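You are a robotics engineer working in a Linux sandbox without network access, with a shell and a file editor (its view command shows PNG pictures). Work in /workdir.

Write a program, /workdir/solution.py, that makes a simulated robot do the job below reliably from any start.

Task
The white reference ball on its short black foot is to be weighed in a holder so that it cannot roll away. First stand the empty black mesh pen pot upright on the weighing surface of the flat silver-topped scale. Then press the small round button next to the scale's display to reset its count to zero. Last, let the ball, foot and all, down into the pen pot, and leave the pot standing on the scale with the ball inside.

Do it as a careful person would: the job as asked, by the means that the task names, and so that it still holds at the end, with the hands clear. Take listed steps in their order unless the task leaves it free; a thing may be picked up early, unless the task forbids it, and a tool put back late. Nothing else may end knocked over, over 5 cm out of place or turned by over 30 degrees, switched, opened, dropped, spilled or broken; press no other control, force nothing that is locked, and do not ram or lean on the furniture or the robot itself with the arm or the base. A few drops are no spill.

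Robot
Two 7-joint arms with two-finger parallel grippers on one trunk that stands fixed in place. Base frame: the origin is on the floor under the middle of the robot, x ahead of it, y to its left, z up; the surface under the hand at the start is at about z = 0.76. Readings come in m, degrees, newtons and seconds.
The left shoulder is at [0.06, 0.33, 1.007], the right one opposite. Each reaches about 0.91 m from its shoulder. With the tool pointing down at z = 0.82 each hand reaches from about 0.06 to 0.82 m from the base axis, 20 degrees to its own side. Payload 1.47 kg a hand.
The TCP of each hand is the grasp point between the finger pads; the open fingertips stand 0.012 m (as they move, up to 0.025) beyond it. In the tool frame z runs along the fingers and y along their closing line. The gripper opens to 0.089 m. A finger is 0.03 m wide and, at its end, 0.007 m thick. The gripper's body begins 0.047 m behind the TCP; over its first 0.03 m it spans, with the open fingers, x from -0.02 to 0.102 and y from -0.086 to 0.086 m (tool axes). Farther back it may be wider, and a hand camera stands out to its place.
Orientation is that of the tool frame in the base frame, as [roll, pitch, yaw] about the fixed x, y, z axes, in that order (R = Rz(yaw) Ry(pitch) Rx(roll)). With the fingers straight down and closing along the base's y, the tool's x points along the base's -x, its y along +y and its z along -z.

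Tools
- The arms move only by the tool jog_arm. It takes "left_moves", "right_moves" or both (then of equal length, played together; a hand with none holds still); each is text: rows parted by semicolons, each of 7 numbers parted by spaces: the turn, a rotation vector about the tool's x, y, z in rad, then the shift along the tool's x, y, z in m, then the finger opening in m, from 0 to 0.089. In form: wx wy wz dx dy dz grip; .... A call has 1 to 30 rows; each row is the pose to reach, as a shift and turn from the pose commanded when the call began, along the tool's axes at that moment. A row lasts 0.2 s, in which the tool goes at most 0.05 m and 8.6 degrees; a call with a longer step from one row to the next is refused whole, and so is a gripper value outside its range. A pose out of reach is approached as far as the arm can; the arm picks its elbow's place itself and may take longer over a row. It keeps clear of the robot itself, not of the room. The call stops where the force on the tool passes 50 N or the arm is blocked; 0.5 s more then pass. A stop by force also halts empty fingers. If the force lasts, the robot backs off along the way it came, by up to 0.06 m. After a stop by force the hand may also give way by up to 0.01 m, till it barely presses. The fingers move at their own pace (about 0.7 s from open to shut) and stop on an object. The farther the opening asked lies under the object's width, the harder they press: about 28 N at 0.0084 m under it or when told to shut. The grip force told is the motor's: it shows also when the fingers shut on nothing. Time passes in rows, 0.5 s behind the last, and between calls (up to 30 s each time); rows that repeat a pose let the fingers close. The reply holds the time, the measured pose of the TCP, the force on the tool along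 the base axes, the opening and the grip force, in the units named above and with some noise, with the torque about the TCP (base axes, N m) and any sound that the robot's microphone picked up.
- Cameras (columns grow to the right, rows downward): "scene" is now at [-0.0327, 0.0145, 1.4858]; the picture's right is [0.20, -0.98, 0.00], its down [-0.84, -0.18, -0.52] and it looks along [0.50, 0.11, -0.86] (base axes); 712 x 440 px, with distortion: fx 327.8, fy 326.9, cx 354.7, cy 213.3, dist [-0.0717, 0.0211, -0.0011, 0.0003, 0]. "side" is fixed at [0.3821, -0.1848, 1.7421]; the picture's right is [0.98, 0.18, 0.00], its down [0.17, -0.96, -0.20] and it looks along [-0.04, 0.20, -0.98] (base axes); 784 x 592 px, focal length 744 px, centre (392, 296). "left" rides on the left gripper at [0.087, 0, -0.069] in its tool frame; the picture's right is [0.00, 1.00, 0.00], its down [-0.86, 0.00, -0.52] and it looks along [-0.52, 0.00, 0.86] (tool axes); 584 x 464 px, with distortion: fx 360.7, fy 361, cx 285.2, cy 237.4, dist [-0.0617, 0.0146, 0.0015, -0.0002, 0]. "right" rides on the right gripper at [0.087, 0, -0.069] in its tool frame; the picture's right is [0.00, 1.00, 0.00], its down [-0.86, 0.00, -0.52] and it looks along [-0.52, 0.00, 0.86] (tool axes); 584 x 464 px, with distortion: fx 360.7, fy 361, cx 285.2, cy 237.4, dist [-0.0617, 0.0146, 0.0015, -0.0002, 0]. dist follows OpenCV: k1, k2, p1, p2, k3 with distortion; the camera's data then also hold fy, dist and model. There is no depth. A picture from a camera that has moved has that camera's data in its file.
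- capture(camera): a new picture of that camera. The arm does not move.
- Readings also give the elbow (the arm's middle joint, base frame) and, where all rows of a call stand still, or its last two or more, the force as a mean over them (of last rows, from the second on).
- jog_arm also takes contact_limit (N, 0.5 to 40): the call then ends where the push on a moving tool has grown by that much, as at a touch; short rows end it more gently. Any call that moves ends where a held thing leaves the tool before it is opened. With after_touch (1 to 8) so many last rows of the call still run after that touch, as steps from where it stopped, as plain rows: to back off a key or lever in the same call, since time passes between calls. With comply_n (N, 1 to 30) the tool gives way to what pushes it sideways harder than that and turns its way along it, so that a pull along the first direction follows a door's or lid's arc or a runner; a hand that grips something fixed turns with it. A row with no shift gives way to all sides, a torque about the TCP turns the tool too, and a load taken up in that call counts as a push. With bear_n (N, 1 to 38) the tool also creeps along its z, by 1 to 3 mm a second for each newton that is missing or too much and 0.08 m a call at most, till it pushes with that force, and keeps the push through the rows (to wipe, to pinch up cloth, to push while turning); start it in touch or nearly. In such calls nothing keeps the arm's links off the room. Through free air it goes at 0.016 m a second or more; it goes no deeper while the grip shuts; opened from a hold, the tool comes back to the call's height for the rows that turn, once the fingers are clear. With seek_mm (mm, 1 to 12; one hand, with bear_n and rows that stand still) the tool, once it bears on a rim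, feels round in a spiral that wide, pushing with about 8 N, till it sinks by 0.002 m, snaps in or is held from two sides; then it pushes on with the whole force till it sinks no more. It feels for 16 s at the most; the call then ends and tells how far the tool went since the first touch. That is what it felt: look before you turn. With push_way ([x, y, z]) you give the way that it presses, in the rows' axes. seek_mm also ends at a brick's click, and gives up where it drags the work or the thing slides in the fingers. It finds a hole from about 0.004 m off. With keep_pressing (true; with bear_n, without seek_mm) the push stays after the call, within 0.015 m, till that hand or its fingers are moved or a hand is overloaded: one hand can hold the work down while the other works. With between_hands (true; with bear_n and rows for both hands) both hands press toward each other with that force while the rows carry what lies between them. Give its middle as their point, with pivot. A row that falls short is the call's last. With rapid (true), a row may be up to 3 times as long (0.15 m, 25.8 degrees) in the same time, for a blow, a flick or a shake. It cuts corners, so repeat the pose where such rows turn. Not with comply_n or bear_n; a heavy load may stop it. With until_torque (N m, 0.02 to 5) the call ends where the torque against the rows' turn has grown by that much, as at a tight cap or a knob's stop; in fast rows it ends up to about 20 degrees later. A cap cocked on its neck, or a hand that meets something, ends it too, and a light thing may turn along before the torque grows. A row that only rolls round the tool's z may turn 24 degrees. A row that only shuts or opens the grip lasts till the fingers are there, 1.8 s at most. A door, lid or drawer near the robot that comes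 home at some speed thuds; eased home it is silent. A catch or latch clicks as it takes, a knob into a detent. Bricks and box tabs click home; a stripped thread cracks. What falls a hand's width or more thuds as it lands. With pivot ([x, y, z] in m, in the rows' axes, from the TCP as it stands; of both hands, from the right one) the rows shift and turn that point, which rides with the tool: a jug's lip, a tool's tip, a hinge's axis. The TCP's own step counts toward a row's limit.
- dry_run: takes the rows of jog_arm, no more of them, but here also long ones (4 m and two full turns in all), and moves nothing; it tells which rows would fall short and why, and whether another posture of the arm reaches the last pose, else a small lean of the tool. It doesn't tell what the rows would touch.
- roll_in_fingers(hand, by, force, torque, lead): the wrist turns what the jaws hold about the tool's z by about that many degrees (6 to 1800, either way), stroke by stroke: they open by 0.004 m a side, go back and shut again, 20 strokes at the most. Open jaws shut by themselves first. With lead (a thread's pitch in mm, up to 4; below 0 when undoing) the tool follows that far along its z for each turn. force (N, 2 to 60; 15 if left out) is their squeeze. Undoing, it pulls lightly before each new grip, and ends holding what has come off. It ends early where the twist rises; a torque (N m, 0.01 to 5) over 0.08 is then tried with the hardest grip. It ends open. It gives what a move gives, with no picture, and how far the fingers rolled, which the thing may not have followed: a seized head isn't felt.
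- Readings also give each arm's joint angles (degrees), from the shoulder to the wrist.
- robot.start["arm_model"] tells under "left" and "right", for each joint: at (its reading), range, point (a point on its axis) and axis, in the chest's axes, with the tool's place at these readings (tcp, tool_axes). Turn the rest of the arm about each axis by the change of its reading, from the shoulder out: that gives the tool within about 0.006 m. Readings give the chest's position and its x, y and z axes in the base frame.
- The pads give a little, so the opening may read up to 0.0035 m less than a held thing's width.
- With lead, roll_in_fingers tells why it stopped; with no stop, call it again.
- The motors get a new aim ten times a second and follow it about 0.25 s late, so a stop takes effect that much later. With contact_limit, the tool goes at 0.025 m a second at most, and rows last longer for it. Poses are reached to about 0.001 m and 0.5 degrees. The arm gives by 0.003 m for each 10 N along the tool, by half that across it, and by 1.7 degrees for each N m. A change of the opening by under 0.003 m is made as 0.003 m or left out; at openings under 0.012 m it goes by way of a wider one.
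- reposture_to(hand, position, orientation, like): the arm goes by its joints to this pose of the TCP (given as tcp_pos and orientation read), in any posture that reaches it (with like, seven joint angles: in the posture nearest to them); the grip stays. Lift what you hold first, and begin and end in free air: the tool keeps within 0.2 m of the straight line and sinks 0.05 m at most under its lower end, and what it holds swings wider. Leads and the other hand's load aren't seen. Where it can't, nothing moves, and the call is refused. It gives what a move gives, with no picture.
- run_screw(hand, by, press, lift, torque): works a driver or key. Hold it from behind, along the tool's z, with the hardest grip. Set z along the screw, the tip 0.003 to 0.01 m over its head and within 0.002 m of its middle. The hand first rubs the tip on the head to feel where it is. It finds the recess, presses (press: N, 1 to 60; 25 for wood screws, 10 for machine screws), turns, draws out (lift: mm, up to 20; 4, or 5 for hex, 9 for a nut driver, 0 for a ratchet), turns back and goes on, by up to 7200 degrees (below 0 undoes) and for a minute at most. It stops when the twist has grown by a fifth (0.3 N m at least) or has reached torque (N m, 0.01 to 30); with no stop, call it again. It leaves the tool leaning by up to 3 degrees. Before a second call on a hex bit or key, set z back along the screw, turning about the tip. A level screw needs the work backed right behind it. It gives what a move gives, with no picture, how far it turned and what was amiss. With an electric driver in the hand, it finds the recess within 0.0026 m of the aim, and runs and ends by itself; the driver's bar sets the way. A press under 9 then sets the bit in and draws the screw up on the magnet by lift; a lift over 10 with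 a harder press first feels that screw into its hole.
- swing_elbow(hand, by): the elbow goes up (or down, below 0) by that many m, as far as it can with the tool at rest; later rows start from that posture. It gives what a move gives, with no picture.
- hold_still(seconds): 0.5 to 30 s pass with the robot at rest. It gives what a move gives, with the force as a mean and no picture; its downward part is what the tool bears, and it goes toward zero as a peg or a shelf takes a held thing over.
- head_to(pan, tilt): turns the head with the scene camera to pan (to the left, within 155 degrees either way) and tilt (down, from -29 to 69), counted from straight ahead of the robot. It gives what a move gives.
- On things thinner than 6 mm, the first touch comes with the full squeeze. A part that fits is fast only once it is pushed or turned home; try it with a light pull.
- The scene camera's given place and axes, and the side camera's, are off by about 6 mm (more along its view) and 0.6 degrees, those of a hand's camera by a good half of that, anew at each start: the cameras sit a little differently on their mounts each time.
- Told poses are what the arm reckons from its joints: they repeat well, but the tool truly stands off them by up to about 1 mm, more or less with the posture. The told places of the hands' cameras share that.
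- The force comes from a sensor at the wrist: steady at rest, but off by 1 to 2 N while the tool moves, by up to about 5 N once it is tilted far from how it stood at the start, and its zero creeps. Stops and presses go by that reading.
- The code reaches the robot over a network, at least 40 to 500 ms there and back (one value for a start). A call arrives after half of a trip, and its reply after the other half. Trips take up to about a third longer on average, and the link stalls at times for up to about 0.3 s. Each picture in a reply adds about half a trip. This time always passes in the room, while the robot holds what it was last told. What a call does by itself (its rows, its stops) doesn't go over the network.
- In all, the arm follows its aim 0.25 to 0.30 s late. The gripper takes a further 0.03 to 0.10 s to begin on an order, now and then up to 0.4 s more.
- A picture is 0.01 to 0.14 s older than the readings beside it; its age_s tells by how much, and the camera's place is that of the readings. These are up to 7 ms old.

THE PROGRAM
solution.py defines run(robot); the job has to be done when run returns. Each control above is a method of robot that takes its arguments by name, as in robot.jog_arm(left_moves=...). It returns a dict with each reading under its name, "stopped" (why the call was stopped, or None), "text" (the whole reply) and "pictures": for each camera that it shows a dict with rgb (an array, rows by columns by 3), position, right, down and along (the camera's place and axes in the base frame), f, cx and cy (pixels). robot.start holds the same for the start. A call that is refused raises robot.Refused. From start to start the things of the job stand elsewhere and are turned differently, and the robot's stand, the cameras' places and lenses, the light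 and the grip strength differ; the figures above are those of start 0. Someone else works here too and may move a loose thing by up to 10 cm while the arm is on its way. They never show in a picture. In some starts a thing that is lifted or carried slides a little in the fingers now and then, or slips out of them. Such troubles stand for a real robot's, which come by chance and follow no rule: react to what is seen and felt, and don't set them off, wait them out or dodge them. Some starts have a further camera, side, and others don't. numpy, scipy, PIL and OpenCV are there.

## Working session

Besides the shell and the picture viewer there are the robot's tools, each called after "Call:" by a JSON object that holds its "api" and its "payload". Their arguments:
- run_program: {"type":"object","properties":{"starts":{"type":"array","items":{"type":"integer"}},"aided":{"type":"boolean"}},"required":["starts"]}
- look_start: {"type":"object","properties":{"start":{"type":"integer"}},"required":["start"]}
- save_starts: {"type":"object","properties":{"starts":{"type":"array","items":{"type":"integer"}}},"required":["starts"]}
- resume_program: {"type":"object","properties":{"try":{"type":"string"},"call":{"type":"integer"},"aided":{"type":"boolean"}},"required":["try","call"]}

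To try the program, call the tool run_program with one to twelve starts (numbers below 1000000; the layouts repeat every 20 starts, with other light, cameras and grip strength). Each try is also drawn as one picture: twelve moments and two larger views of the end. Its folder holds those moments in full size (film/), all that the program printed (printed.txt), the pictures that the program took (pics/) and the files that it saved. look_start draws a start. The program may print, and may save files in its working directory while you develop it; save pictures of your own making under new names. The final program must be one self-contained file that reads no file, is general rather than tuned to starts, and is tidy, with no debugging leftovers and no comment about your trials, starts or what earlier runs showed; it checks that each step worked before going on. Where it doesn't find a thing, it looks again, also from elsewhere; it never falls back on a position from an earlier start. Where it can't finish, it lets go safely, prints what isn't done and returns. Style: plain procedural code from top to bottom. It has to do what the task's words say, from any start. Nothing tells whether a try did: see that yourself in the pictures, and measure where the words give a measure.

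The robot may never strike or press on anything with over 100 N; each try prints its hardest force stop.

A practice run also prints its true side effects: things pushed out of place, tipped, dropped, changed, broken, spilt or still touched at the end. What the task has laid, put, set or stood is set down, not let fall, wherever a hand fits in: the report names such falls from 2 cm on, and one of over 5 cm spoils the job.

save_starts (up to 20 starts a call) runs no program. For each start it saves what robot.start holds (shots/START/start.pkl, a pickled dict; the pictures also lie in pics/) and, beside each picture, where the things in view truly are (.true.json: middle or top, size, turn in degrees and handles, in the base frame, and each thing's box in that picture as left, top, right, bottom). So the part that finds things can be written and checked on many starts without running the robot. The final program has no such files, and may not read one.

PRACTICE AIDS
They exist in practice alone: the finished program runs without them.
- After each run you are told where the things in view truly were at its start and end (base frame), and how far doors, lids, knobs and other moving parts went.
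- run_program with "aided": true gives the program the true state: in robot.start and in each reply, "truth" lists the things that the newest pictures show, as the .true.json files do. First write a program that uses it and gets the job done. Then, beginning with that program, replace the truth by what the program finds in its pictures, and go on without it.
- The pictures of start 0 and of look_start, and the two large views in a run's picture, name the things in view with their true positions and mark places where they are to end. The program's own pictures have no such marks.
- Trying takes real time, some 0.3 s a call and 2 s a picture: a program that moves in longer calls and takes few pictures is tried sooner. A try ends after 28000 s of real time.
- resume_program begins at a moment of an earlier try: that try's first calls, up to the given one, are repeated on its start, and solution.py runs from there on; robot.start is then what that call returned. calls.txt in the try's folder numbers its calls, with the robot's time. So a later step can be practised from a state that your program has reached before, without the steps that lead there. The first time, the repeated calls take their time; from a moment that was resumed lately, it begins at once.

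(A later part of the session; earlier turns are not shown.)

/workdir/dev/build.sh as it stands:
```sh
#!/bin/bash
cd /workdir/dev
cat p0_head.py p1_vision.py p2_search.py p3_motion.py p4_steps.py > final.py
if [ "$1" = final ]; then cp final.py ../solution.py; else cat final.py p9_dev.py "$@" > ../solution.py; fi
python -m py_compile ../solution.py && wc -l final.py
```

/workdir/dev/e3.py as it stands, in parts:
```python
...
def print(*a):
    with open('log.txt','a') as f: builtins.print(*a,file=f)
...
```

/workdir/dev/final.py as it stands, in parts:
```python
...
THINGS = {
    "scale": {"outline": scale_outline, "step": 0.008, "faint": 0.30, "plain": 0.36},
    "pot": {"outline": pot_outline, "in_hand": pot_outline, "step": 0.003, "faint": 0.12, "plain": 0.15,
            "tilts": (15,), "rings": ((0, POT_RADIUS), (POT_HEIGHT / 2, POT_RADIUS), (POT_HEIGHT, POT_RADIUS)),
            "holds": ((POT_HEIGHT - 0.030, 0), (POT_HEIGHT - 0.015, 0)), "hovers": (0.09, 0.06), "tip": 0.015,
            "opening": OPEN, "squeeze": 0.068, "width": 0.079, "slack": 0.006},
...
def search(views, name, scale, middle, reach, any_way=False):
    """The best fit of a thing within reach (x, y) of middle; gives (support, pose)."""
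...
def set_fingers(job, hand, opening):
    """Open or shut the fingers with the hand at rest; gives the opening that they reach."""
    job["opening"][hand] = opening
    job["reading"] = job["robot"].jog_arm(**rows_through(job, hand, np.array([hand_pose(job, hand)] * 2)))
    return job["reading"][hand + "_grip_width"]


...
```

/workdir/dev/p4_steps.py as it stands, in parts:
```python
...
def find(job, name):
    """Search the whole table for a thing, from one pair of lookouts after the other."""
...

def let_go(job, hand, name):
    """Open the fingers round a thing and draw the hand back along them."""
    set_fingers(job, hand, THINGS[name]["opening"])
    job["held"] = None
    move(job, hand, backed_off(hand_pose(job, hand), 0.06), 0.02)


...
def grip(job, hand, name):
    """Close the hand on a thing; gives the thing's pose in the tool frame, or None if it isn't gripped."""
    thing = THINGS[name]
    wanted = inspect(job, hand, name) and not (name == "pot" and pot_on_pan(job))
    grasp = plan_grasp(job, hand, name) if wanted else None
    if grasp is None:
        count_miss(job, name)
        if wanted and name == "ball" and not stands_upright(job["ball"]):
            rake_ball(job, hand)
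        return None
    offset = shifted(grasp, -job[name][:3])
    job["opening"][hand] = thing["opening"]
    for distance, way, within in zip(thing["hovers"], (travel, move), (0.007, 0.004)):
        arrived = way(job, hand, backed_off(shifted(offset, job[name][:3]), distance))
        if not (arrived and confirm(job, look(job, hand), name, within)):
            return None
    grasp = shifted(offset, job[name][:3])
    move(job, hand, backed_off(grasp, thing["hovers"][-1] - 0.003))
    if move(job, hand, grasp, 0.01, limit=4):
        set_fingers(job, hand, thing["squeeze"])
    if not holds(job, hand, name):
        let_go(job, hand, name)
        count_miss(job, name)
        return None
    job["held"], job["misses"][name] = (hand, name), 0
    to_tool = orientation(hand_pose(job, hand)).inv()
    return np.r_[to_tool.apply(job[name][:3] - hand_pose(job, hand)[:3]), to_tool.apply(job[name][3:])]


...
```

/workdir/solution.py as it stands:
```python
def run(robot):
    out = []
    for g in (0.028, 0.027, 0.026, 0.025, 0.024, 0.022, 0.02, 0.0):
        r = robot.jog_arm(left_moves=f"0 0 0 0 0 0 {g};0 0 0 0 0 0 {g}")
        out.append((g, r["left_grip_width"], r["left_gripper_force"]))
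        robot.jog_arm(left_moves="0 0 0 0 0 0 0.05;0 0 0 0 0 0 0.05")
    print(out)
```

```bash
cd /workdir; ls -d runs/0{09,10,11,12,13}_* | tr '\n' ' '; echo; diff runs/011_start27/solution.py runs/012_start27/solution.py | head -80; for r in 010 011 012 013; do echo == $r; for d in runs/${r}_*; do awk '/>>> lower_ball/{f=1} f' $d/log.txt | grep -m3 "TRUTH ref" | cut -c1-75 | tr '\n' '|'; echo $d; done; done
```

```text
runs/009_start21 runs/009_start8 runs/010_start25 runs/010_start26 runs/010_start27 runs/010_start28 runs/011_start27 runs/012_start27 runs/012_start29 runs/012_start30 runs/012_start31 runs/013_start27 runs/013_start29 runs/013_start31 runs/013_start32 runs/013_start33 runs/013_start34 
300c300
<              "opening": 0.05, "squeeze": 0.025, "width": 0.0295, "slack": 0.003},
---
>              "opening": 0.05, "squeeze": 0.027, "width": 0.0295, "slack": 0.003},
519c519,520
<     hold, spin, slant = (part.ravel() for part in np.meshgrid(range(2), range(0, 360, 15), range(-40, 81, 5)))
---
>     hold, spin, slant = (part.ravel() for part in np.meshgrid(range(2), range(0, 360, 15), range(-40, 86, 5)))
>     spin = spin + np.degrees(np.arctan2(axis[1], axis[0]))
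591a593
>         fits = []
593,597c595,601
<             fit, pose = max((search([view], name, job["scale"], WORK_MIDDLE, WORK_REACH, any_way)
<                              for view in job["views"]), key=lambda found: found[0])
<             if fit >= THINGS[name]["plain"]:
<                 job[name] = search(job["views"], name, None, pose, 0.008, any_way)[1] if name == "scale" else pose
<                 return
---
>             fits += [search([view], name, job["scale"], WORK_MIDDLE, WORK_REACH, any_way) for view in job["views"]]
>             fit, pose = max(fits, key=lambda found: found[0])
>             if fit >= 1.25 * THINGS[name]["plain"]:
>                 break
>         if fit >= THINGS[name]["plain"]:
>             job[name] = search(job["views"], name, None, pose, 0.008, any_way)[1] if name == "scale" else pose
>             return
629c633,634
<     job[name] = pose
---
>     rested = settle(name, pose[None], job["scale"])[0]
>     job[name] = rested if abs(rested[2] - pose[2]) < 0.006 else pose
649c654,655
<     return THINGS[name]["squeeze"] + 0.002 < job["reading"][hand + "_grip_width"] < THINGS[name]["width"] + 0.004
---
>     width, force = job["reading"][hand + "_grip_width"], job["reading"][hand + "_gripper_force"]
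>     return force > 5 and abs(width - THINGS[name]["width"]) < 0.004
672a679,680
>         if job["misses"][name] == 2 * len(LOOKOUTS):
>             raise Unfinished(f"the {name} is nowhere that a hand can take it")
706c714
<     if stops and follow(job, hand, stops, 0.03) and holds(job, hand, name):
---
>     if stops and follow(job, hand, stops, 0.02) and holds(job, hand, name):
886,900c894,910
< def do_job(job):
<     calibrate(job)
<     job["scale"] = np.array([0.57, 0.05, 0.778, 1, 0, 0.]); job["pot"] = np.array([0.588, 0.05, 0.778, 0, 0, 1.])
<     hand = "left"
<     for xy in ((0.57, 0.22), (0.62, 0.38), (0.45, 0.24), (0.35, 0.12), (0.36, 0.36)):
<         travel(job, hand, pointing_down(np.r_[xy, 0.96]))
<         for heading in range(0, 360, 30):
<             ax = direction(92, heading); out = []
<             for slant in (60, 70, 80, 90):
<                 rot = turn_between(UP, ax) * Rotation.from_euler("ZY", np.c_[np.arange(0, 360, 15), np.full(24, slant)], degrees=True) * DOWN
<                 g = make_pose(np.r_[xy, 0.775] - 0.0165 * rot.apply(UP), rot)
<                 g = g[np.linalg.norm(g[:, 3:5], axis=1).argmin()]
<                 hover = backed_off(g, 0.065)
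<                 out.append(int(reachable(job, hand, over_the_top(hand_pose(job, hand), hover, TRAVEL_HEIGHT)[1:] + [g])))
<             _log("REACH", xy, heading, "yaw", round(np.degrees(g[5])), out)
---
> _pc = plan_carry; _D = [0]
> def plan_carry(job, hand, name, held, spot):
>     if name == "ball" and _D[0] == 0:
>         _D[0] = 1
>         g = np.random.default_rng(int(abs(job["robot"].start["right_tcp_pos"][0] * 1e4 + job["robot"].start["left_tcp_pos"][1] * 1e4)))
>         p = hand_pose(job, hand); f = g.uniform(0.5, 1.15)
>         p = at_height(p, 0.85); move(job, hand, p)
>         p[:2] = p[:2] * (1 - f) + f * spot[:2]
>         a = g.uniform(-0.5, np.pi + 0.5); p[3:] = 0, 0, a + np.pi / 2 - 0.5
>         move(job, hand, p)
>         R = orientation(p) * Rotation.from_euler("y", 62, degrees=True)
>         q = make_pose(np.r_[p[:2], 0.83], R); move(job, hand, q)
>         move(job, hand, at_height(q, 0.79), 0.003, limit=2)
>         set_fingers(job, hand, 0.05); move(job, hand, at_height(hand_pose(job, hand), 0.9)); set_fingers(job, hand, 0.025)
>         _log("DROPPED")
>         return None
>     r = _pc(job, hand, name, held, spot); _log("plan_carry", r and [np.r_[x[:3], np.degrees(x[3:])].round(3) for x in r]); return r
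== 010
 119.8    TRUTH reference sphere [8.199, -3.514, -59.974] tilt 30|runs/010_start25
 112.7    TRUTH reference sphere [0.439, 0.186, 0.789] tilt 0| 140.2    TRUTH reference sphere [0.49, 0.097, 0.819] tilt 0| 143.5    TRUTH reference sphere [0.488, -0.053, 0.923] tilt 0|runs/010_start26
 181.5    TRUTH reference sphere [0.559, 0.229, 0.775] tilt 92|runs/010_start27
 102.4    TRUTH reference sphere [0.434, 0.104, 0.789] tilt 0| 126.7    TRUTH reference sphere [0.49, 0.099, 0.82] tilt 0| 129.6    TRUTH reference sphere [0.485, -0.049, 0.924] tilt 1|runs/010_start28
== 011
runs/011_start27
== 012
 210.2    TRUTH reference sphere [0.577, 0.21, 0.775] tilt 92|runs/012_start27
 211.4    TRUTH reference sphere [0.504, 0.125, 0.775] tilt 91| 374.2    TRUTH reference sphere [0.505, 0.125, 0.775] tilt 92| 400.9    TRUTH reference sphere [0.492, 0.151, 0.789] tilt 0|runs/012_start29
 152.2    TRUTH reference sphere [0.619, 0.207, 0.775] tilt 92| 215.1    TRUTH reference sphere [0.584, 0.155, 0.789] tilt 0| 243.8    TRUTH reference sphere [0.59, 0.152, 0.819] tilt 0|runs/012_start30
runs/012_start31
== 013
 127.2    TRUTH reference sphere [0.582, 0.226, 0.775] tilt 91| 183.7    TRUTH reference sphere [0.589, 0.197, 0.789] tilt 0| 209.4    TRUTH reference sphere [0.59, 0.198, 0.819] tilt 0|runs/013_start27
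 107.8    TRUTH reference sphere [0.323, 0.167, 0.79] tilt 0| 133.8    TRUTH reference sphere [0.509, 0.122, 0.775] tilt 91|runs/013_start29
  90.4    TRUTH reference sphere [0.37, 0.156, 0.789] tilt 0| 150.9    TRUTH reference sphere [0.493, 0.144, 0.775] tilt 92| 211.6    TRUTH reference sphere [0.489, 0.149, 0.789] tilt 0|runs/013_start31
  88.3    TRUTH reference sphere [0.539, 0.289, 0.79] tilt 1| 108.6    TRUTH reference sphere [0.539, 0.198, 0.775] tilt 92| 170.3    TRUTH reference sphere [0.589, 0.144, 0.789] tilt 0|runs/013_start32
  93.7    TRUTH reference sphere [0.543, 0.202, 0.789] tilt 0|  97.8    TRUTH reference sphere [0.564, 0.222, 0.789] tilt 0| 160.4    TRUTH reference sphere [0.588, 0.175, 0.775] tilt 92|runs/013_start33
 123.6    TRUTH reference sphere [0.544, 0.13, 0.775] tilt 92| 287.0    TRUTH reference sphere [0.533, 0.137, 0.775] tilt 92| 348.5    TRUTH reference sphere [0.541, 0.151, 0.789] tilt 0|runs/013_start34
```

```bash
cd /workdir; for d in runs/00[789]_* runs/01[358]_*; do [ -f $d/log.txt ] || continue; grep -q DROPPED $d/log.txt && continue; python - $d <<'E'
import sys,re
L=open(sys.argv[1]+'/log.txt').read().split('\n')
for i,l in enumerate(L):
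    m=re.search(r'fingers left (0.0\d+) (0.029\d*) ',l)
    if m and float(m[1])<0.029:
        for j in range(i+1,min(i+14,len(L))):
            if 'move l' in L[j] and ('FALSE' in L[j] and 'lim None' in L[j]):
                print(sys.argv[1],m[1]); print('   ',L[j][:60],L[j][L[j].find(' w '):][:10],L[j][L[j].find('FALSE'):][:120])
                for k in range(j,len(L)):
                    if 'TRUTH ref' in L[k]: print('   ',L[k]); break
                break
            if 'fingers' in L[j]: break
E
done 2>&1 | head -80
```

```text
runs/008_start13 0.0185
      91.1 move l [0.5016 0.154  0.8498] [0. 0. 0.] miss [-89.2   w 0.0189  FALSE stopped in row 1 (left hand): the held thing left the tool; the commanded pose is now the 
      97.1    TRUTH reference sphere [0.507, 0.159, 0.789] tilt 0
runs/008_start21 0.0185
     106.8 move l [0.4884 0.0953 0.8508] [0. 0. 0.] miss [ 0.7 -  w 0.0188  FALSE stopped in row 1 (left hand): the held thing left the tool; the commanded pose is now the 
     112.5    TRUTH reference sphere [0.538, 0.074, 0.775] tilt 91
runs/008_start8 0.0185
      86.3 move l [0.4888 0.099  0.8498] [0. 0. 0.] miss [-0.1    w 0.0187  FALSE stopped in row 4 (left hand): the held thing left the tool; the commanded pose is now the 
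      91.7    TRUTH reference sphere [0.443, 0.144, 0.775] tilt 92
```

```bash
cd /workdir; for d in runs/009_* runs/015_* runs/018_*; do [ -f $d/log.txt ] || continue; grep -q DROPPED $d/log.txt && continue; n=$(grep -c "fingers left 0.02[57] " $d/log.txt); if [ $n -gt 1 ]; then echo "== $d"; awk '/fingers left 0.02[57] /{c++} c==1' $d/log.txt | grep "fingers left\|move l\|TRUTH ref\|depth" | head -12 | sed -e 's/miss \[[^]]*\]//' -e 's/j \[[^]]*\]//' | cut -c1-170; fi; done
```

```text
(no output)
```

```bash
cd /workdir; for d in runs/0{07,08,09,14,15,18}_*; do [ -f $d/log.txt ] || continue; echo -n "$d $(grep -c DROPPED $d/log.txt) "; grep "fingers left" $d/log.txt | awk '$4<0.03{printf "%s/%s/%s ",$4,$5,$6}'; echo; done
```

```text
runs/007_start0 0 0.0185/0.0296/26.6 
runs/007_start6 0 0.0185/0.0297/19.2 
runs/008_start13 0 0.0185/0.0292/26.0 0.0185/0.0296/25.6 
runs/008_start14 0 0.0185/0.0291/25.5 
runs/008_start15 0 0.0185/0.0295/27.3 
runs/008_start16 0 0.0185/0.0293/23.1 
runs/008_start17 0 0.0185/0.0295/21.2 
runs/008_start18 0 0.0185/0.0295/25.6 
runs/008_start19 0 0.0185/0.0296/25.8 
runs/008_start21 0 0.0185/0.0293/25.7 
runs/008_start22 0 0.0185/0.0295/26.5 
runs/008_start23 0 0.0185/0.0292/26.1 
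runs/008_start24 0 0.0185/0.0291/26.3 
runs/008_start8 0 0.0185/0.0293/26.3 
runs/009_start21 0 0.025/0.0296/18.1 
runs/009_start8 0 0.025/0.0293/18.2 
runs/015_start29 1 0.027/0.0292/17.6 0.025/0.0252/0.1 0.027/0.0292/18.0 0.027/0.0296/18.3 
runs/015_start33 1 0.027/0.0291/17.5 0.025/0.0252/0.1 
runs/015_start34 1 0.027/0.0292/18.5 0.025/0.0252/0.0 0.027/0.0292/18.0 0.027/0.0296/18.4 0.027/0.0292/16.5 0.027/0.0296/18.3 
runs/015_start35 1 0.027/0.0295/17.8 0.025/0.0256/0.0 0.027/0.0292/18.4 0.027/0.0295/18.0 
runs/015_start36 1 0.027/0.0292/18.1 0.025/0.0257/0.1 0.027/0.0297/17.8 0.027/0.0297/18.6 0.027/0.0292/17.8 
runs/015_start37 1 0.027/0.0295/18.2 0.025/0.0252/0.1 0.027/0.0295/17.7 0.027/0.0292/18.4 
runs/018_start39 0 0.027/0.0295/18.2 
runs/018_start40 0 0.027/0.0296/17.0 
runs/018_start41 0 0.027/0.0291/18.1 
runs/018_start42 0 0.027/0.0297/17.6 
runs/018_start43 0 0.027/0.0292/17.9 
runs/018_start44 0 0.027/0.0291/18.4 
runs/018_start45 0 0.027/0.0292/17.5 
runs/018_start46 0 0.027/0.0295/17.6 
runs/018_start47 0 0.027/0.0297/17.8 
runs/018_start48 0 0.027/0.0293/18.0 
runs/018_start49 0 0.027/0.0292/17.7 
runs/018_start50 0 0.027/0.0292/17.3 
```

```bash
cd /workdir/dev && python - <<'E'
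s=open('p4_steps.py').read()
a='''def let_go(job, hand, name):'''
b='''def squeeze(job, hand, name):
    """Shut the fingers on a thing, a step farther while they press only faintly, as a weak gripper does."""
    for opening in THINGS[name]["squeeze"] - 0.003 * np.arange(3):
        set_fingers(job, hand, opening)
        if job["reading"][hand + "_gripper_force"] > 10:
            return


def let_go(job, hand, name):'''
assert a in s; s=s.replace(a,b)
a='''        set_fingers(job, hand, thing["squeeze"])
'''
assert a in s; s=s.replace(a,'''        squeeze(job, hand, name)
''')
open('p4_steps.py','w').write(s)
E
./build.sh; cd ..; awk '{printf "%s:%s:%s ", $1,$2,substr($4,1,3)}' runs/021_start100/calls.txt
```

```text
902 final.py
1:1.5:jog 2:2.4:jog 3:3.9:rep 4:5.0:jog 5:5.2:cap 6:6.9:jog 7:7.1:cap 8:8.0:cap 9:8.3:cap 10:17.8:jog 11:18.0:cap 12:19.4:jog 13:19.6:cap 14:21.2:dry 15:22.3:jog 16:23.2:jog 17:23.4:cap 18:24.6:jog 19:24.8:cap 20:25.9:jog 21:28.9:jog 22:30.2:jog 23:30.3:cap 24:30.7:dry 25:31.8:jog 26:33.1:jog 27:33.3:cap 28:34.6:jog 29:35.9:jog 30:37.4:jog 31:38.3:jog 32:40.4:jog 33:40.6:cap 34:40.9:cap 35:49.4:jog 36:49.6:cap 37:51.0:jog 38:51.2:cap 39:52.8:dry 40:53.9:jog 41:55.5:jog 42:55.7:cap 43:56.9:jog 44:57.1:cap 45:58.2:jog 46:62.0:jog 47:63.3:jog 48:63.5:cap 49:63.8:dry 50:64.9:jog 51:65.8:jog 52:66.0:cap 53:66.4:cap 54:73.5:jog 55:73.7:cap 56:75.6:jog 57:76.9:jog 58:78.2:jog 59:79.1:jog 60:81.8:jog 61:82.0:cap 62:82.3:cap 63:93.1:jog 64:94.4:jog 65:94.6:cap 66:96.0:jog 67:98.7:jog 68:100.2:jog 69:102.1:jog 70:103.6:jog 71:103.8:cap 72:105.6:jog 73:106.5:jog 74:106.6:cap 75:106.9:cap 76:117.3:jog 77:117.5:cap 78:118.9:jog 79:119.1:cap 80:120.5:dry 81:121.6:jog 82:122.7:jog 83:122.9:cap 84:124.1:jog 85:124.3:cap 86:125.5:jog 87:127.5:jog 88:128.9:jog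 89:129.1:cap 90:129.5:dry 91:130.9:jog 92:132.6:jog 93:134.1:jog 94:135.0:jog 95:136.7:jog 96:136.9:cap 97:137.2:cap 98:147.1:jog 99:147.2:cap 100:148.7:jog 101:148.9:cap 102:152.5:dry 103:155.4:jog 104:156.7:jog 105:157.0:cap 106:158.2:jog 107:158.4:cap 108:159.6:jog 109:161.6:jog 110:162.9:jog 111:163.1:cap 112:163.4:dry 113:164.7:jog 114:168.0:jog 115:168.9:jog 116:172.1:jog 117:173.6:jog 118:175.1:jog 119:176.4:jog 120:181.5:jog 121:182.7:jog 122:182.8:cap 123:183.1:cap 124:203.8:jog 125:203.9:cap 126:205.3:jog 127:205.6:cap 128:208.9:dry 129:210.7:jog 130:212.0:jog 131:212.2:cap 132:213.4:jog 133:213.6:cap 134:214.8:jog 135:216.8:jog 136:218.1:jog 137:218.2:cap 138:218.6:dry 139:219.9:jog 140:225.0:jog 141:228.0:jog 142:229.3:jog 143:230.6:jog 144:231.9:jog 145:236.8:jog 146:238.6:rep 147:238.8:cap 148:239.1:cap 149:246.3:jog 150:246.5:cap 151:247.9:jog 152:248.1:cap 153:249.6:dry 154:250.7:jog 155:251.8:jog 156:252.0:cap 157:253.2:jog 158:253.3:cap 159:254.5:jog 160:256.5:jog 161:258.2:jog 162:258.4:cap 163:258.7:dry 164:259.8:jog 165:260.0:cap 166:261.5:jog 167:263.0:jog 168:263.2:cap 169:264.9:jog 170:267.1:jog 171:268.0:jog 172:269.6:jog 173:271.4:jog 174:274.5:jog 175:274.7:cap 176:275.0:cap 177:285.2:jog 178:285.4:cap 179:288.7:jog 180:289.6:jog 
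```

View /workdir/runs/021_start100/film.png

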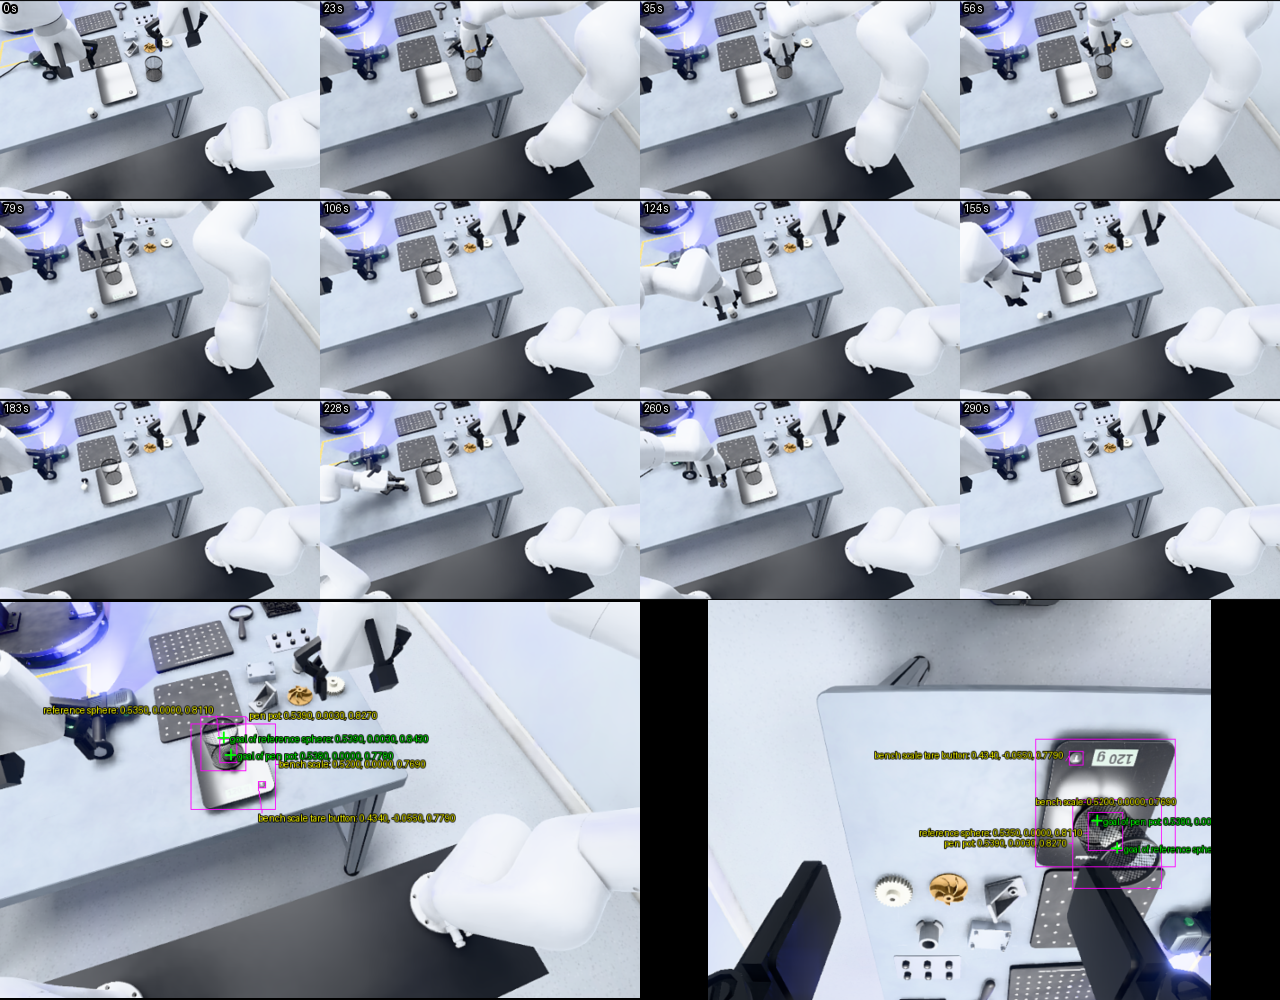

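Call:
{"api": "run_program", "payload": {"starts": [102,103,108,100,1217,5033,20458,77779,300112,654323,811514,999996], "aided": true}}

```text
start 102: the program ran to its end; ended at 167 s after 87 calls; force stops 0; side effects: none; picture: runs/029_start102/film.png
truly, at the start (base frame, m): pen pot middle [0.404, -0.27, 0.809], turned -164.0 degrees; bench scale pan top [0.538, -0.05, 0.778], turned -90.0 degrees; bench scale tare button middle [0.434, -0.105, 0.779], slid to -0.0 (shut 0.0, open 0.002); reference sphere middle [0.608, 0.363, 0.789], turned 156.0 degrees; bench scale middle [0.52, -0.05, 0.769], turned -90.0 degrees; cast bracket middle [0.7, -0.175, 0.785], turned -70.0 degrees; broken bronze impeller middle [0.695, -0.28, 0.774], turned -90.0 degrees; nylon gear middle [0.7, -0.38, 0.773], turned -90.0 degrees
truly, at the end (base frame, m): pen pot middle [0.533, -0.05, 0.827], turned -163.0 degrees; bench scale pan top [0.538, -0.05, 0.778], turned -90.0 degrees; bench scale tare button middle [0.434, -0.105, 0.779], slid to -0.0 (shut 0.0, open 0.002); reference sphere middle [0.534, -0.05, 0.811], turned 155.0 degrees; bench scale middle [0.52, -0.05, 0.769], turned -90.0 degrees
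truly, parts that move: bench scale tare button slides from 0 (shut) to 2 (open) mm: -0 at the start, -0 to 1.5 on the way, -0 at the end; scan button slides from 0 (shut) to 3 (open) mm: -0 at the start, -0 to -0 on the way, -0 at the end
Done: the pot stands on the zeroed scale with the ball inside.

start 103: the program ran to its end; ended at 158 s after 101 calls; force stops 0; side effects: none; picture: runs/029_start103/film.png
truly, at the start (base frame, m): pen pot middle [0.404, -0.389, 0.809], turned 132.0 degrees; bench scale pan top [0.538, -0.05, 0.778], turned -90.0 degrees; bench scale tare button middle [0.434, -0.105, 0.779], slid to -0.0 (shut 0.0, open 0.002); reference sphere middle [0.553, 0.321, 0.789], turned 37.0 degrees; bench scale middle [0.52, -0.05, 0.769], turned -90.0 degrees
truly, at the end (base frame, m): pen pot middle [0.536, -0.048, 0.827], turned 131.0 degrees; bench scale pan top [0.538, -0.05, 0.778], turned -90.0 degrees; bench scale tare button middle [0.434, -0.105, 0.779], slid to -0.0 (shut 0.0, open 0.002); reference sphere middle [0.534, -0.046, 0.811], turned 34.0 degrees; bench scale middle [0.52, -0.05, 0.769], turned -90.0 degrees
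truly, parts that move: bench scale tare button slides from 0 (shut) to 2 (open) mm: -0 at the start, -0 to 1.5 on the way, -0 at the end; scan button slides from 0 (shut) to 3 (open) mm: -0 at the start, -0 to -0 on the way, -0 at the end
Done: the pot stands on the zeroed scale with the ball inside.

start 108: the program ran to its end; ended at 178 s after 85 calls; force stops 0; side effects: none; picture: runs/029_start108/film.png
truly, at the start (base frame, m): pen pot middle [0.342, -0.381, 0.809], turned -133.0 degrees; bench scale pan top [0.488, -0.05, 0.778], turned -90.0 degrees; bench scale tare button middle [0.384, -0.105, 0.779], slid to -0.0 (shut 0.0, open 0.002); reference sphere middle [0.383, 0.102, 0.789], turned -61.0 degrees; bench scale middle [0.47, -0.05, 0.769], turned -90.0 degrees
truly, at the end (base frame, m): pen pot middle [0.485, -0.047, 0.827], turned -133.0 degrees; bench scale pan top [0.488, -0.05, 0.778], turned -90.0 degrees; bench scale tare button middle [0.384, -0.105, 0.779], slid to -0.0 (shut 0.0, open 0.002); reference sphere middle [0.486, -0.043, 0.811], turned -60.0 degrees; bench scale middle [0.47, -0.05, 0.769], turned -90.0 degrees; cast bracket middle [0.65, -0.175, 0.785], turned -70.0 degrees; broken bronze impeller middle [0.645, -0.28, 0.774], turned -90.0 degrees
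truly, parts that move: bench scale tare button slides from 0 (shut) to 2 (open) mm: -0 at the start, -0 to 1.5 on the way, -0 at the end; scan button slides from 0 (shut) to 3 (open) mm: -0 at the start, -0 to -0 on the way, -0 at the end
Done: the pot stands on the zeroed scale with the ball inside.

start 100: the program ran to its end; ended at 133 s after 83 calls; force stops 0; side effects: none; picture: runs/029_start100/film.png
truly, at the start (base frame, m): pen pot middle [0.507, -0.192, 0.809], turned -132.0 degrees; bench scale pan top [0.538, 0.0, 0.778], turned -90.0 degrees; bench scale tare button middle [0.434, -0.055, 0.779], slid to -0.0 (shut 0.0, open 0.002); reference sphere middle [0.382, 0.131, 0.789], turned -138.0 degrees; bench scale middle [0.52, 0.0, 0.769], turned -90.0 degrees
truly, at the end (base frame, m): pen pot middle [0.539, -0.002, 0.827], turned -132.0 degrees; bench scale pan top [0.538, 0.0, 0.778], turned -90.0 degrees; bench scale tare button middle [0.434, -0.055, 0.779], slid to -0.0 (shut 0.0, open 0.002); reference sphere middle [0.539, -0.002, 0.811], turned -139.0 degrees; bench scale middle [0.52, 0.0, 0.769], turned -90.0 degrees
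truly, parts that move: bench scale tare button slides from 0 (shut) to 2 (open) mm: -0 at the start, -0 to 1.5 on the way, -0 at the end; scan button slides from 0 (shut) to 3 (open) mm: -0 at the start, -0 to -0 on the way, -0 at the end
Done: the pot stands on the zeroed scale with the ball inside.

start 1217: the program ran to its end; ended at 125 s after 82 calls; force stops 0; side effects: none; picture: runs/029_start1217/film.png
truly, at the start (base frame, m): pen pot middle [0.432, -0.157, 0.809], turned -44.0 degrees; bench scale pan top [0.488, 0.0, 0.778], turned -90.0 degrees; bench scale tare button middle [0.384, -0.055, 0.779], slid to -0.0 (shut 0.0, open 0.002); reference sphere middle [0.433, 0.27, 0.789], turned 39.0 degrees; bench scale middle [0.47, 0.0, 0.769], turned -90.0 degrees
truly, at the end (base frame, m): pen pot middle [0.49, -0.004, 0.827], turned -44.0 degrees; bench scale pan top [0.488, 0.0, 0.778], turned -90.0 degrees; bench scale tare button middle [0.384, -0.055, 0.779], slid to -0.0 (shut 0.0, open 0.002); reference sphere middle [0.488, -0.003, 0.811], turned 33.0 degrees; bench scale middle [0.47, 0.0, 0.769], turned -90.0 degrees; broken bronze impeller middle [0.645, -0.23, 0.774], turned -90.0 degrees; cast bracket middle [0.65, -0.125, 0.785], turned -70.0 degrees
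truly, parts that move: bench scale tare button slides from 0 (shut) to 2 (open) mm: -0 at the start, -0 to 1.5 on the way, -0 at the end; scan button slides from 0 (shut) to 3 (open) mm: -0 at the start, -0 to -0 on the way, -0 at the end
Done: the pot stands on the zeroed scale with the ball inside.

start 5033: the program ran to its end; ended at 162 s after 82 calls; force stops 0; side effects: none; picture: runs/029_start5033/film.png
truly, at the start (base frame, m): pen pot middle [0.584, -0.208, 0.809], turned -78.0 degrees; bench scale pan top [0.588, -0.05, 0.778], turned -90.0 degrees; bench scale tare button middle [0.484, -0.105, 0.779], slid to -0.0 (shut 0.0, open 0.002); reference sphere middle [0.497, 0.159, 0.789], turned -121.0 degrees; bench scale middle [0.57, -0.05, 0.769], turned -90.0 degrees
truly, at the end (base frame, m): pen pot middle [0.588, -0.054, 0.827], turned -74.0 degrees; bench scale pan top [0.588, -0.05, 0.778], turned -90.0 degrees; bench scale tare button middle [0.484, -0.105, 0.779], slid to -0.0 (shut 0.0, open 0.002); reference sphere middle [0.592, -0.055, 0.811], turned -124.0 degrees; bench scale middle [0.57, -0.05, 0.769], turned -90.0 degrees
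truly, parts that move: bench scale tare button slides from 0 (shut) to 2 (open) mm: -0 at the start, -0 to 1.4 on the way, -0 at the end; scan button slides from 0 (shut) to 3 (open) mm: -0 at the start, -0 to -0 on the way, -0 at the end
Done: the pot stands on the zeroed scale with the ball inside.

start 20458: the program ran to its end; ended at 160 s after 85 calls; force stops 0; side effects: none; picture: runs/029_start20458/film.png
truly, at the start (base frame, m): pen pot middle [0.443, -0.165, 0.809], turned 168.0 degrees; bench scale pan top [0.588, 0.05, 0.778], turned -90.0 degrees; bench scale tare button middle [0.484, -0.005, 0.779], slid to -0.0 (shut 0.0, open 0.002); reference sphere middle [0.544, 0.195, 0.789], turned 88.0 degrees; bench scale middle [0.57, 0.05, 0.769], turned -90.0 degrees
truly, at the end (base frame, m): pen pot middle [0.588, 0.048, 0.827], turned 168.0 degrees; bench scale pan top [0.588, 0.05, 0.778], turned -90.0 degrees; bench scale tare button middle [0.484, -0.005, 0.779], slid to -0.0 (shut 0.0, open 0.002); reference sphere middle [0.587, 0.048, 0.811], turned 87.0 degrees; bench scale middle [0.57, 0.05, 0.769], turned -90.0 degrees
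truly, parts that move: bench scale tare button slides from 0 (shut) to 2 (open) mm: -0 at the start, -0 to 1.4 on the way, -0 at the end; scan button slides from 0 (shut) to 3 (open) mm: -0 at the start, -0 to -0 on the way, -0 at the end
Done: the pot stands on the zeroed scale with the ball inside.

start 77779: the program ran to its end; ended at 159 s after 97 calls; force stops 0; side effects: none; picture: runs/029_start77779/film.png
truly, at the start (base frame, m): pen pot middle [0.488, -0.272, 0.809], turned -115.0 degrees; bench scale pan top [0.538, 0.05, 0.778], turned -90.0 degrees; bench scale tare button middle [0.434, -0.005, 0.779], slid to -0.0 (shut 0.0, open 0.002); reference sphere middle [0.603, 0.174, 0.789], turned 27.0 degrees; bench scale middle [0.52, 0.05, 0.769], turned -90.0 degrees
truly, at the end (base frame, m): pen pot middle [0.539, 0.048, 0.827], turned -113.0 degrees; bench scale pan top [0.538, 0.05, 0.778], turned -90.0 degrees; bench scale tare button middle [0.434, -0.005, 0.779], slid to -0.0 (shut 0.0, open 0.002); reference sphere middle [0.539, 0.045, 0.811], turned 29.0 degrees; bench scale middle [0.52, 0.05, 0.769], turned -90.0 degrees
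truly, parts that move: bench scale tare button slides from 0 (shut) to 2 (open) mm: -0 at the start, -0 to 1.4 on the way, -0 at the end; scan button slides from 0 (shut) to 3 (open) mm: -0 at the start, -0 to -0 on the way, -0 at the end
Done: the pot stands on the zeroed scale with the ball inside.

start 300112: the program ran to its end; ended at 138 s after 86 calls; force stops 0; side effects: none; picture: runs/029_start300112/film.png
truly, at the start (base frame, m): pen pot middle [0.57, -0.342, 0.809], turned -164.0 degrees; bench scale pan top [0.588, 0.0, 0.778], turned -90.0 degrees; bench scale tare button middle [0.484, -0.055, 0.779], slid to -0.0 (shut 0.0, open 0.002); reference sphere middle [0.539, 0.29, 0.789], turned 109.0 degrees; bench scale middle [0.57, 0.0, 0.769], turned -90.0 degrees
truly, at the end (base frame, m): pen pot middle [0.587, -0.003, 0.827], turned -165.0 degrees; bench scale pan top [0.588, 0.0, 0.778], turned -90.0 degrees; bench scale tare button middle [0.484, -0.055, 0.779], slid to -0.0 (shut 0.0, open 0.002); reference sphere middle [0.588, -0.004, 0.811], turned 105.0 degrees; bench scale middle [0.57, 0.0, 0.769], turned -90.0 degrees
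truly, parts that move: bench scale tare button slides from 0 (shut) to 2 (open) mm: -0 at the start, -0 to 1.4 on the way, -0 at the end; scan button slides from 0 (shut) to 3 (open) mm: -0 at the start, -0 to -0 on the way, -0 at the end
Done: the pot stands on the zeroed scale with the ball inside.

start 654323: the program ran to its end; ended at 214 s after 125 calls; force stops 0; side effects: none; picture: runs/029_start654323/film.png
truly, at the start (base frame, m): pen pot middle [0.404, -0.389, 0.809], turned 132.0 degrees; bench scale pan top [0.538, -0.05, 0.778], turned -90.0 degrees; bench scale tare button middle [0.434, -0.105, 0.779], slid to -0.0 (shut 0.0, open 0.002); reference sphere middle [0.553, 0.321, 0.789], turned 37.0 degrees; bench scale middle [0.52, -0.05, 0.769], turned -90.0 degrees; target plate middle [0.76, 0.0, 0.764], turned -90.0 degrees
truly, at the end (base frame, m): pen pot middle [0.538, -0.05, 0.827], turned 139.0 degrees; bench scale pan top [0.538, -0.05, 0.778], turned -90.0 degrees; bench scale tare button middle [0.434, -0.105, 0.779], slid to -0.0 (shut 0.0, open 0.002); reference sphere middle [0.537, -0.052, 0.811], turned 42.0 degrees; bench scale middle [0.52, -0.05, 0.769], turned -90.0 degrees
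truly, parts that move: bench scale tare button slides from 0 (shut) to 2 (open) mm: -0 at the start, -0 to 1.5 on the way, -0 at the end; scan button slides from 0 (shut) to 3 (open) mm: -0 at the start, -0 to -0 on the way, -0 at the end
Done: the pot stands on the zeroed scale with the ball inside.

start 811514: the program ran to its end; ended at 141 s after 83 calls; force stops 0; side effects: none; picture: runs/029_start811514/film.png
truly, at the start (base frame, m): pen pot middle [0.414, -0.241, 0.809], turned -64.0 degrees; bench scale pan top [0.538, 0.0, 0.778], turned -90.0 degrees; bench scale tare button middle [0.434, -0.055, 0.779], slid to -0.0 (shut 0.0, open 0.002); reference sphere middle [0.376, 0.167, 0.789], turned -56.0 degrees; bench scale middle [0.52, 0.0, 0.769], turned -90.0 degrees
truly, at the end (base frame, m): pen pot middle [0.539, -0.008, 0.827], turned -66.0 degrees; bench scale pan top [0.538, 0.0, 0.778], turned -90.0 degrees; bench scale tare button middle [0.434, -0.055, 0.779], slid to -0.0 (shut 0.0, open 0.002); reference sphere middle [0.541, -0.008, 0.811], turned -56.0 degrees; bench scale middle [0.52, 0.0, 0.769], turned -90.0 degrees
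truly, parts that move: bench scale tare button slides from 0 (shut) to 2 (open) mm: -0 at the start, -0 to 1.5 on the way, -0 at the end; scan button slides from 0 (shut) to 3 (open) mm: -0 at the start, -0 to -0 on the way, -0 at the end
Done: the pot stands on the zeroed scale with the ball inside.

start 999996: the program ran to its end; ended at 163 s after 84 calls; force stops 0; side effects: none; picture: runs/029_start999996/film.png
truly, at the start (base frame, m): pen pot middle [0.59, -0.33, 0.809], turned 126.0 degrees; bench scale pan top [0.588, -0.05, 0.778], turned -90.0 degrees; bench scale tare button middle [0.484, -0.105, 0.779], slid to -0.0 (shut 0.0, open 0.002); reference sphere middle [0.506, 0.079, 0.789], turned -38.0 degrees; bench scale middle [0.57, -0.05, 0.769], turned -90.0 degrees
truly, at the end (base frame, m): pen pot middle [0.588, -0.049, 0.827], turned 126.0 degrees; bench scale pan top [0.588, -0.05, 0.778], turned -90.0 degrees; bench scale tare button middle [0.484, -0.105, 0.779], slid to -0.0 (shut 0.0, open 0.002); reference sphere middle [0.587, -0.049, 0.811], turned -34.0 degrees; bench scale middle [0.57, -0.05, 0.769], turned -90.0 degrees
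truly, parts that move: bench scale tare button slides from 0 (shut) to 2 (open) mm: -0 at the start, -0 to 1.4 on the way, -0 at the end; scan button slides from 0 (shut) to 3 (open) mm: -0 at the start, -0 to -0 on the way, -0 at the end
Done: the pot stands on the zeroed scale with the ball inside.
```

```bash
cd /workdir; cat > dev/margins.py <<'E'
import sys,re,glob,collections,numpy as np
D=collections.defaultdict(list)
for pat in sys.argv[1:]:
  for f in sorted(glob.glob(f'/workdir/runs/{pat}_*/log.txt')):
    n=f.split('/')[-2]; L=open(f).read().split('\n'); depth=[]; step=''
    for i,l in enumerate(L):
        if m:=re.search(r'>>> (\w+)',l): step=m[1] if m[1]!='set_down' else step
        if m:=re.search(r'camera_shift \(np.float64\(([\d.]+)',l): D['calib fit'].append((float(m[1]),n))
        if m:=re.search(r'search (\w+) (\d) (\(.*?\)|[\d.]+) (\w+) fit ([-\d.]+).* err \[(.*?)\]',l):
            e=np.linalg.norm([float(x) for x in m[6].split()])
            D[f'search {m[1]} v{m[2]} any={m[4]} '+('hit' if e<15 else 'MISS')].append((float(m[5]),n))
            if e<15: D[f'err {m[1]} v{m[2]}'].append((e,n))
        if m:=re.search(r'confirm (\w+) fit ([-\d.]+) moved \[(.*?)\](?: err \[(.*?)\])?',l):
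            who=re.findall(r'look \d+ (\w+)','\n'.join(L[max(0,i-6):i]))
            who=who[-1] if who else '?'
            D[f'confirm fit {m[1]} {who}'].append((float(m[2]),n)); D[f'confirm moved {m[1]} {who}'].append((np.linalg.norm([float(x) for x in m[3].split()]),n))
        if m:=re.search(r'fingers (\w+) (0.0\d+) ([\d.]+) ([\d.]+)',l):
            if float(m[2]) in (0.068,0.027,0.024,0.065,0.021,0.062): D[f'width {m[2]}'].append((float(m[3])*1000,n)); D[f'force {m[2]}'].append((float(m[4]),n))
        if m:=re.search(r'<<< plan_grasp',l): depth=[]
        if m:=re.search(r'<<< depth_in_hand ([-\d.e]+)',l):
            depth.append(float(m[1])*1000)
            if len(depth)==2: D['slide '+step].append((depth[1]-depth[0],n))
        if m:=re.search(r'<<< (display_shows_zero|ball_in_pot|inspect) (\w+)',l): D[m[1]].append((float(m[2]=='True'),n))
        if 'FALSE' in l and (m:=re.search(r'move (\w) \[(.*?)\].* lim (\w+)',l)): D[f'stop z {step} lim {m[3]}'].append((float(m[2].split()[2])*1000,n))
for k in sorted(D):
    v=sorted(D[k]); x=np.array([a for a,_ in v])
    print(f'{k:42s} n={len(x):3d} low',x[:3].round(2),v[0][1][4:],'med',np.median(x).round(2),'high',x[-3:].round(2),v[-1][1][4:])
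E
python dev/margins.py 018 029
```

```text
ball_in_pot                                n= 24 low [1. 1. 1.] start39 med 1.0 high [1. 1. 1.] start999996
calib fit                                  n= 48 low [0.68 0.68 0.69] start48 med 0.74 high [0.77 0.78 0.79] start108
confirm fit ball grip                      n= 48 low [0.4  0.43 0.44] start108 med 0.55 high [0.6  0.61 0.61] start300112
confirm fit pot grip                       n= 54 low [-0.1  -0.06 -0.03] start103 med 0.47 high [0.53 0.53 0.54] start47
confirm fit pot lower_ball                 n= 24 low [0.18 0.19 0.2 ] start41 med 0.24 high [0.26 0.27 0.29] start49
confirm fit scale sees_zero                n= 24 low [0.42 0.43 0.43] start39 med 0.46 high [0.49 0.5  0.51] start49
confirm fit scale stand_pot                n= 48 low [0.41 0.41 0.42] start46 med 0.54 high [0.63 0.64 0.66] start45
confirm fit scale zero_scale               n= 24 low [0.41 0.42 0.42] start100 med 0.45 high [0.47 0.48 0.49] start39
confirm moved ball grip                    n= 48 low [0.2  0.22 0.3 ] start5033 med 0.52 high [1.33 1.4  1.43] start102
confirm moved pot grip                     n= 54 low [0.1 0.1 0.1] start49 med 0.44 high [16.69 17.3  28.49] start654323
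confirm moved pot lower_ball               n= 24 low [0.58 1.1  1.28] start48 med 2.83 high [3.77 4.05 5.01] start1217
confirm moved scale sees_zero              n= 24 low [0.86 1.02 1.08] start44 med 1.74 high [3.76 4.14 5.82] start39
confirm moved scale stand_pot              n= 48 low [0.1  0.14 0.2 ] start102 med 0.92 high [3.28 3.54 3.92] start49
confirm moved scale zero_scale             n= 24 low [0.2 0.4 0.4] start20458 med 1.33 high [3.32 3.44 4.61] start811514
display_shows_zero                         n= 24 low [1. 1. 1.] start39 med 1.0 high [1. 1. 1.] start999996
err ball v1                                n= 27 low [0.54 0.55 0.71] start39 med 2.52 high [4.93 5.81 8.93] start102
err ball v2                                n= 24 low [0.62 0.67 0.77] start50 med 1.42 high [2.52 2.94 3.67] start102
err pot v1                                 n=172 low [0.32 0.36 0.36] start100 med 2.6 high [5.42 5.6  5.71] start1217
err pot v2                                 n= 29 low [0.   0.1  0.22] start77779 med 1.12 high [2.31 2.5  3.13] start999996
err scale v1                               n=202 low [0.22 0.28 0.36] start100 med 2.71 high [6.45 6.45 6.48] start811514
err scale v2                               n=101 low [0.1  0.5  0.57] start39 med 2.21 high [5.83 5.92 6.08] start811514
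force 0.024                                n=  4 low [19.  19.6 20.1] start103 med 19.85 high [19.6 20.1 20.4] start102
force 0.027                                n= 24 low [3.9 4.1 4.6] start108 med 17.65 high [18.4 18.4 18.6] start5033
force 0.068                                n= 25 low [19.5 19.7 20.2] start103 med 26.5 high [27.9 28.1 28.1] start999996
inspect                                    n= 53 low [1. 1. 1.] start39 med 1.0 high [1. 1. 1.] start999996
search ball v1 any=False MISS              n= 21 low [0.09 0.11 0.11] start5033 med 0.15 high [0.21 0.22 0.22] start108
search ball v1 any=False hit               n= 27 low [0.23 0.25 0.43] start39 med 0.5 high [0.61 0.63 0.64] start40
search ball v2 any=False hit               n= 24 low [0.43 0.43 0.44] start108 med 0.49 high [0.51 0.52 0.53] start46
search pot v1 any=False MISS               n= 30 low [0.01 0.02 0.02] start50 med 0.04 high [0.09 0.09 0.1 ] start102
search pot v1 any=False hit                n=172 low [0.08 0.09 0.09] start77779 med 0.3 high [0.62 0.64 0.65] start100
search pot v2 any=False hit                n= 29 low [0.47 0.49 0.5 ] start300112 med 0.54 high [0.57 0.57 0.6 ] start47
search scale v1 any=False hit              n=202 low [0.45 0.45 0.45] start108 med 0.58 high [0.66 0.66 0.66] start77779
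search scale v2 any=False hit              n=101 low [0.39 0.4  0.42] start102 med 0.54 high [0.6  0.61 0.62] start100
slide lower_ball                           n= 24 low [-2.  -2.  -1.5] start43 med 0.0 high [0.5 1.5 2. ] start100
slide stand_pot                            n= 25 low [-3. -1. -1.] start44 med 0.0 high [ 0.5  3.5 32. ] start654323
stop z lower_ball lim 2                    n= 24 low [853.  853.1 853.2] start50 med 853.7 high [854.1 854.2 854.2] start77779
stop z stand_pot lim 3                     n= 25 low [845.1 845.3 845.5] start100 med 846.4 high [847.  847.1 858.4] start654323
stop z zero_scale lim 8                    n= 24 low [802.7 802.9 802.9] start43 med 803.3 high [803.8 804.1 804.3] start999996
width 0.024                                n=  4 low [29.1 29.3 29.5] start108 med 29.4 high [29.3 29.5 29.6] start20458
width 0.027                                n= 24 low [29.1 29.1 29.1] start41 med 29.3 high [29.6 29.7 29.7] start47
width 0.068                                n= 25 low [77.1 77.5 77.7] start300112 med 78.4 high [79.6 79.9 79.9] start49
```

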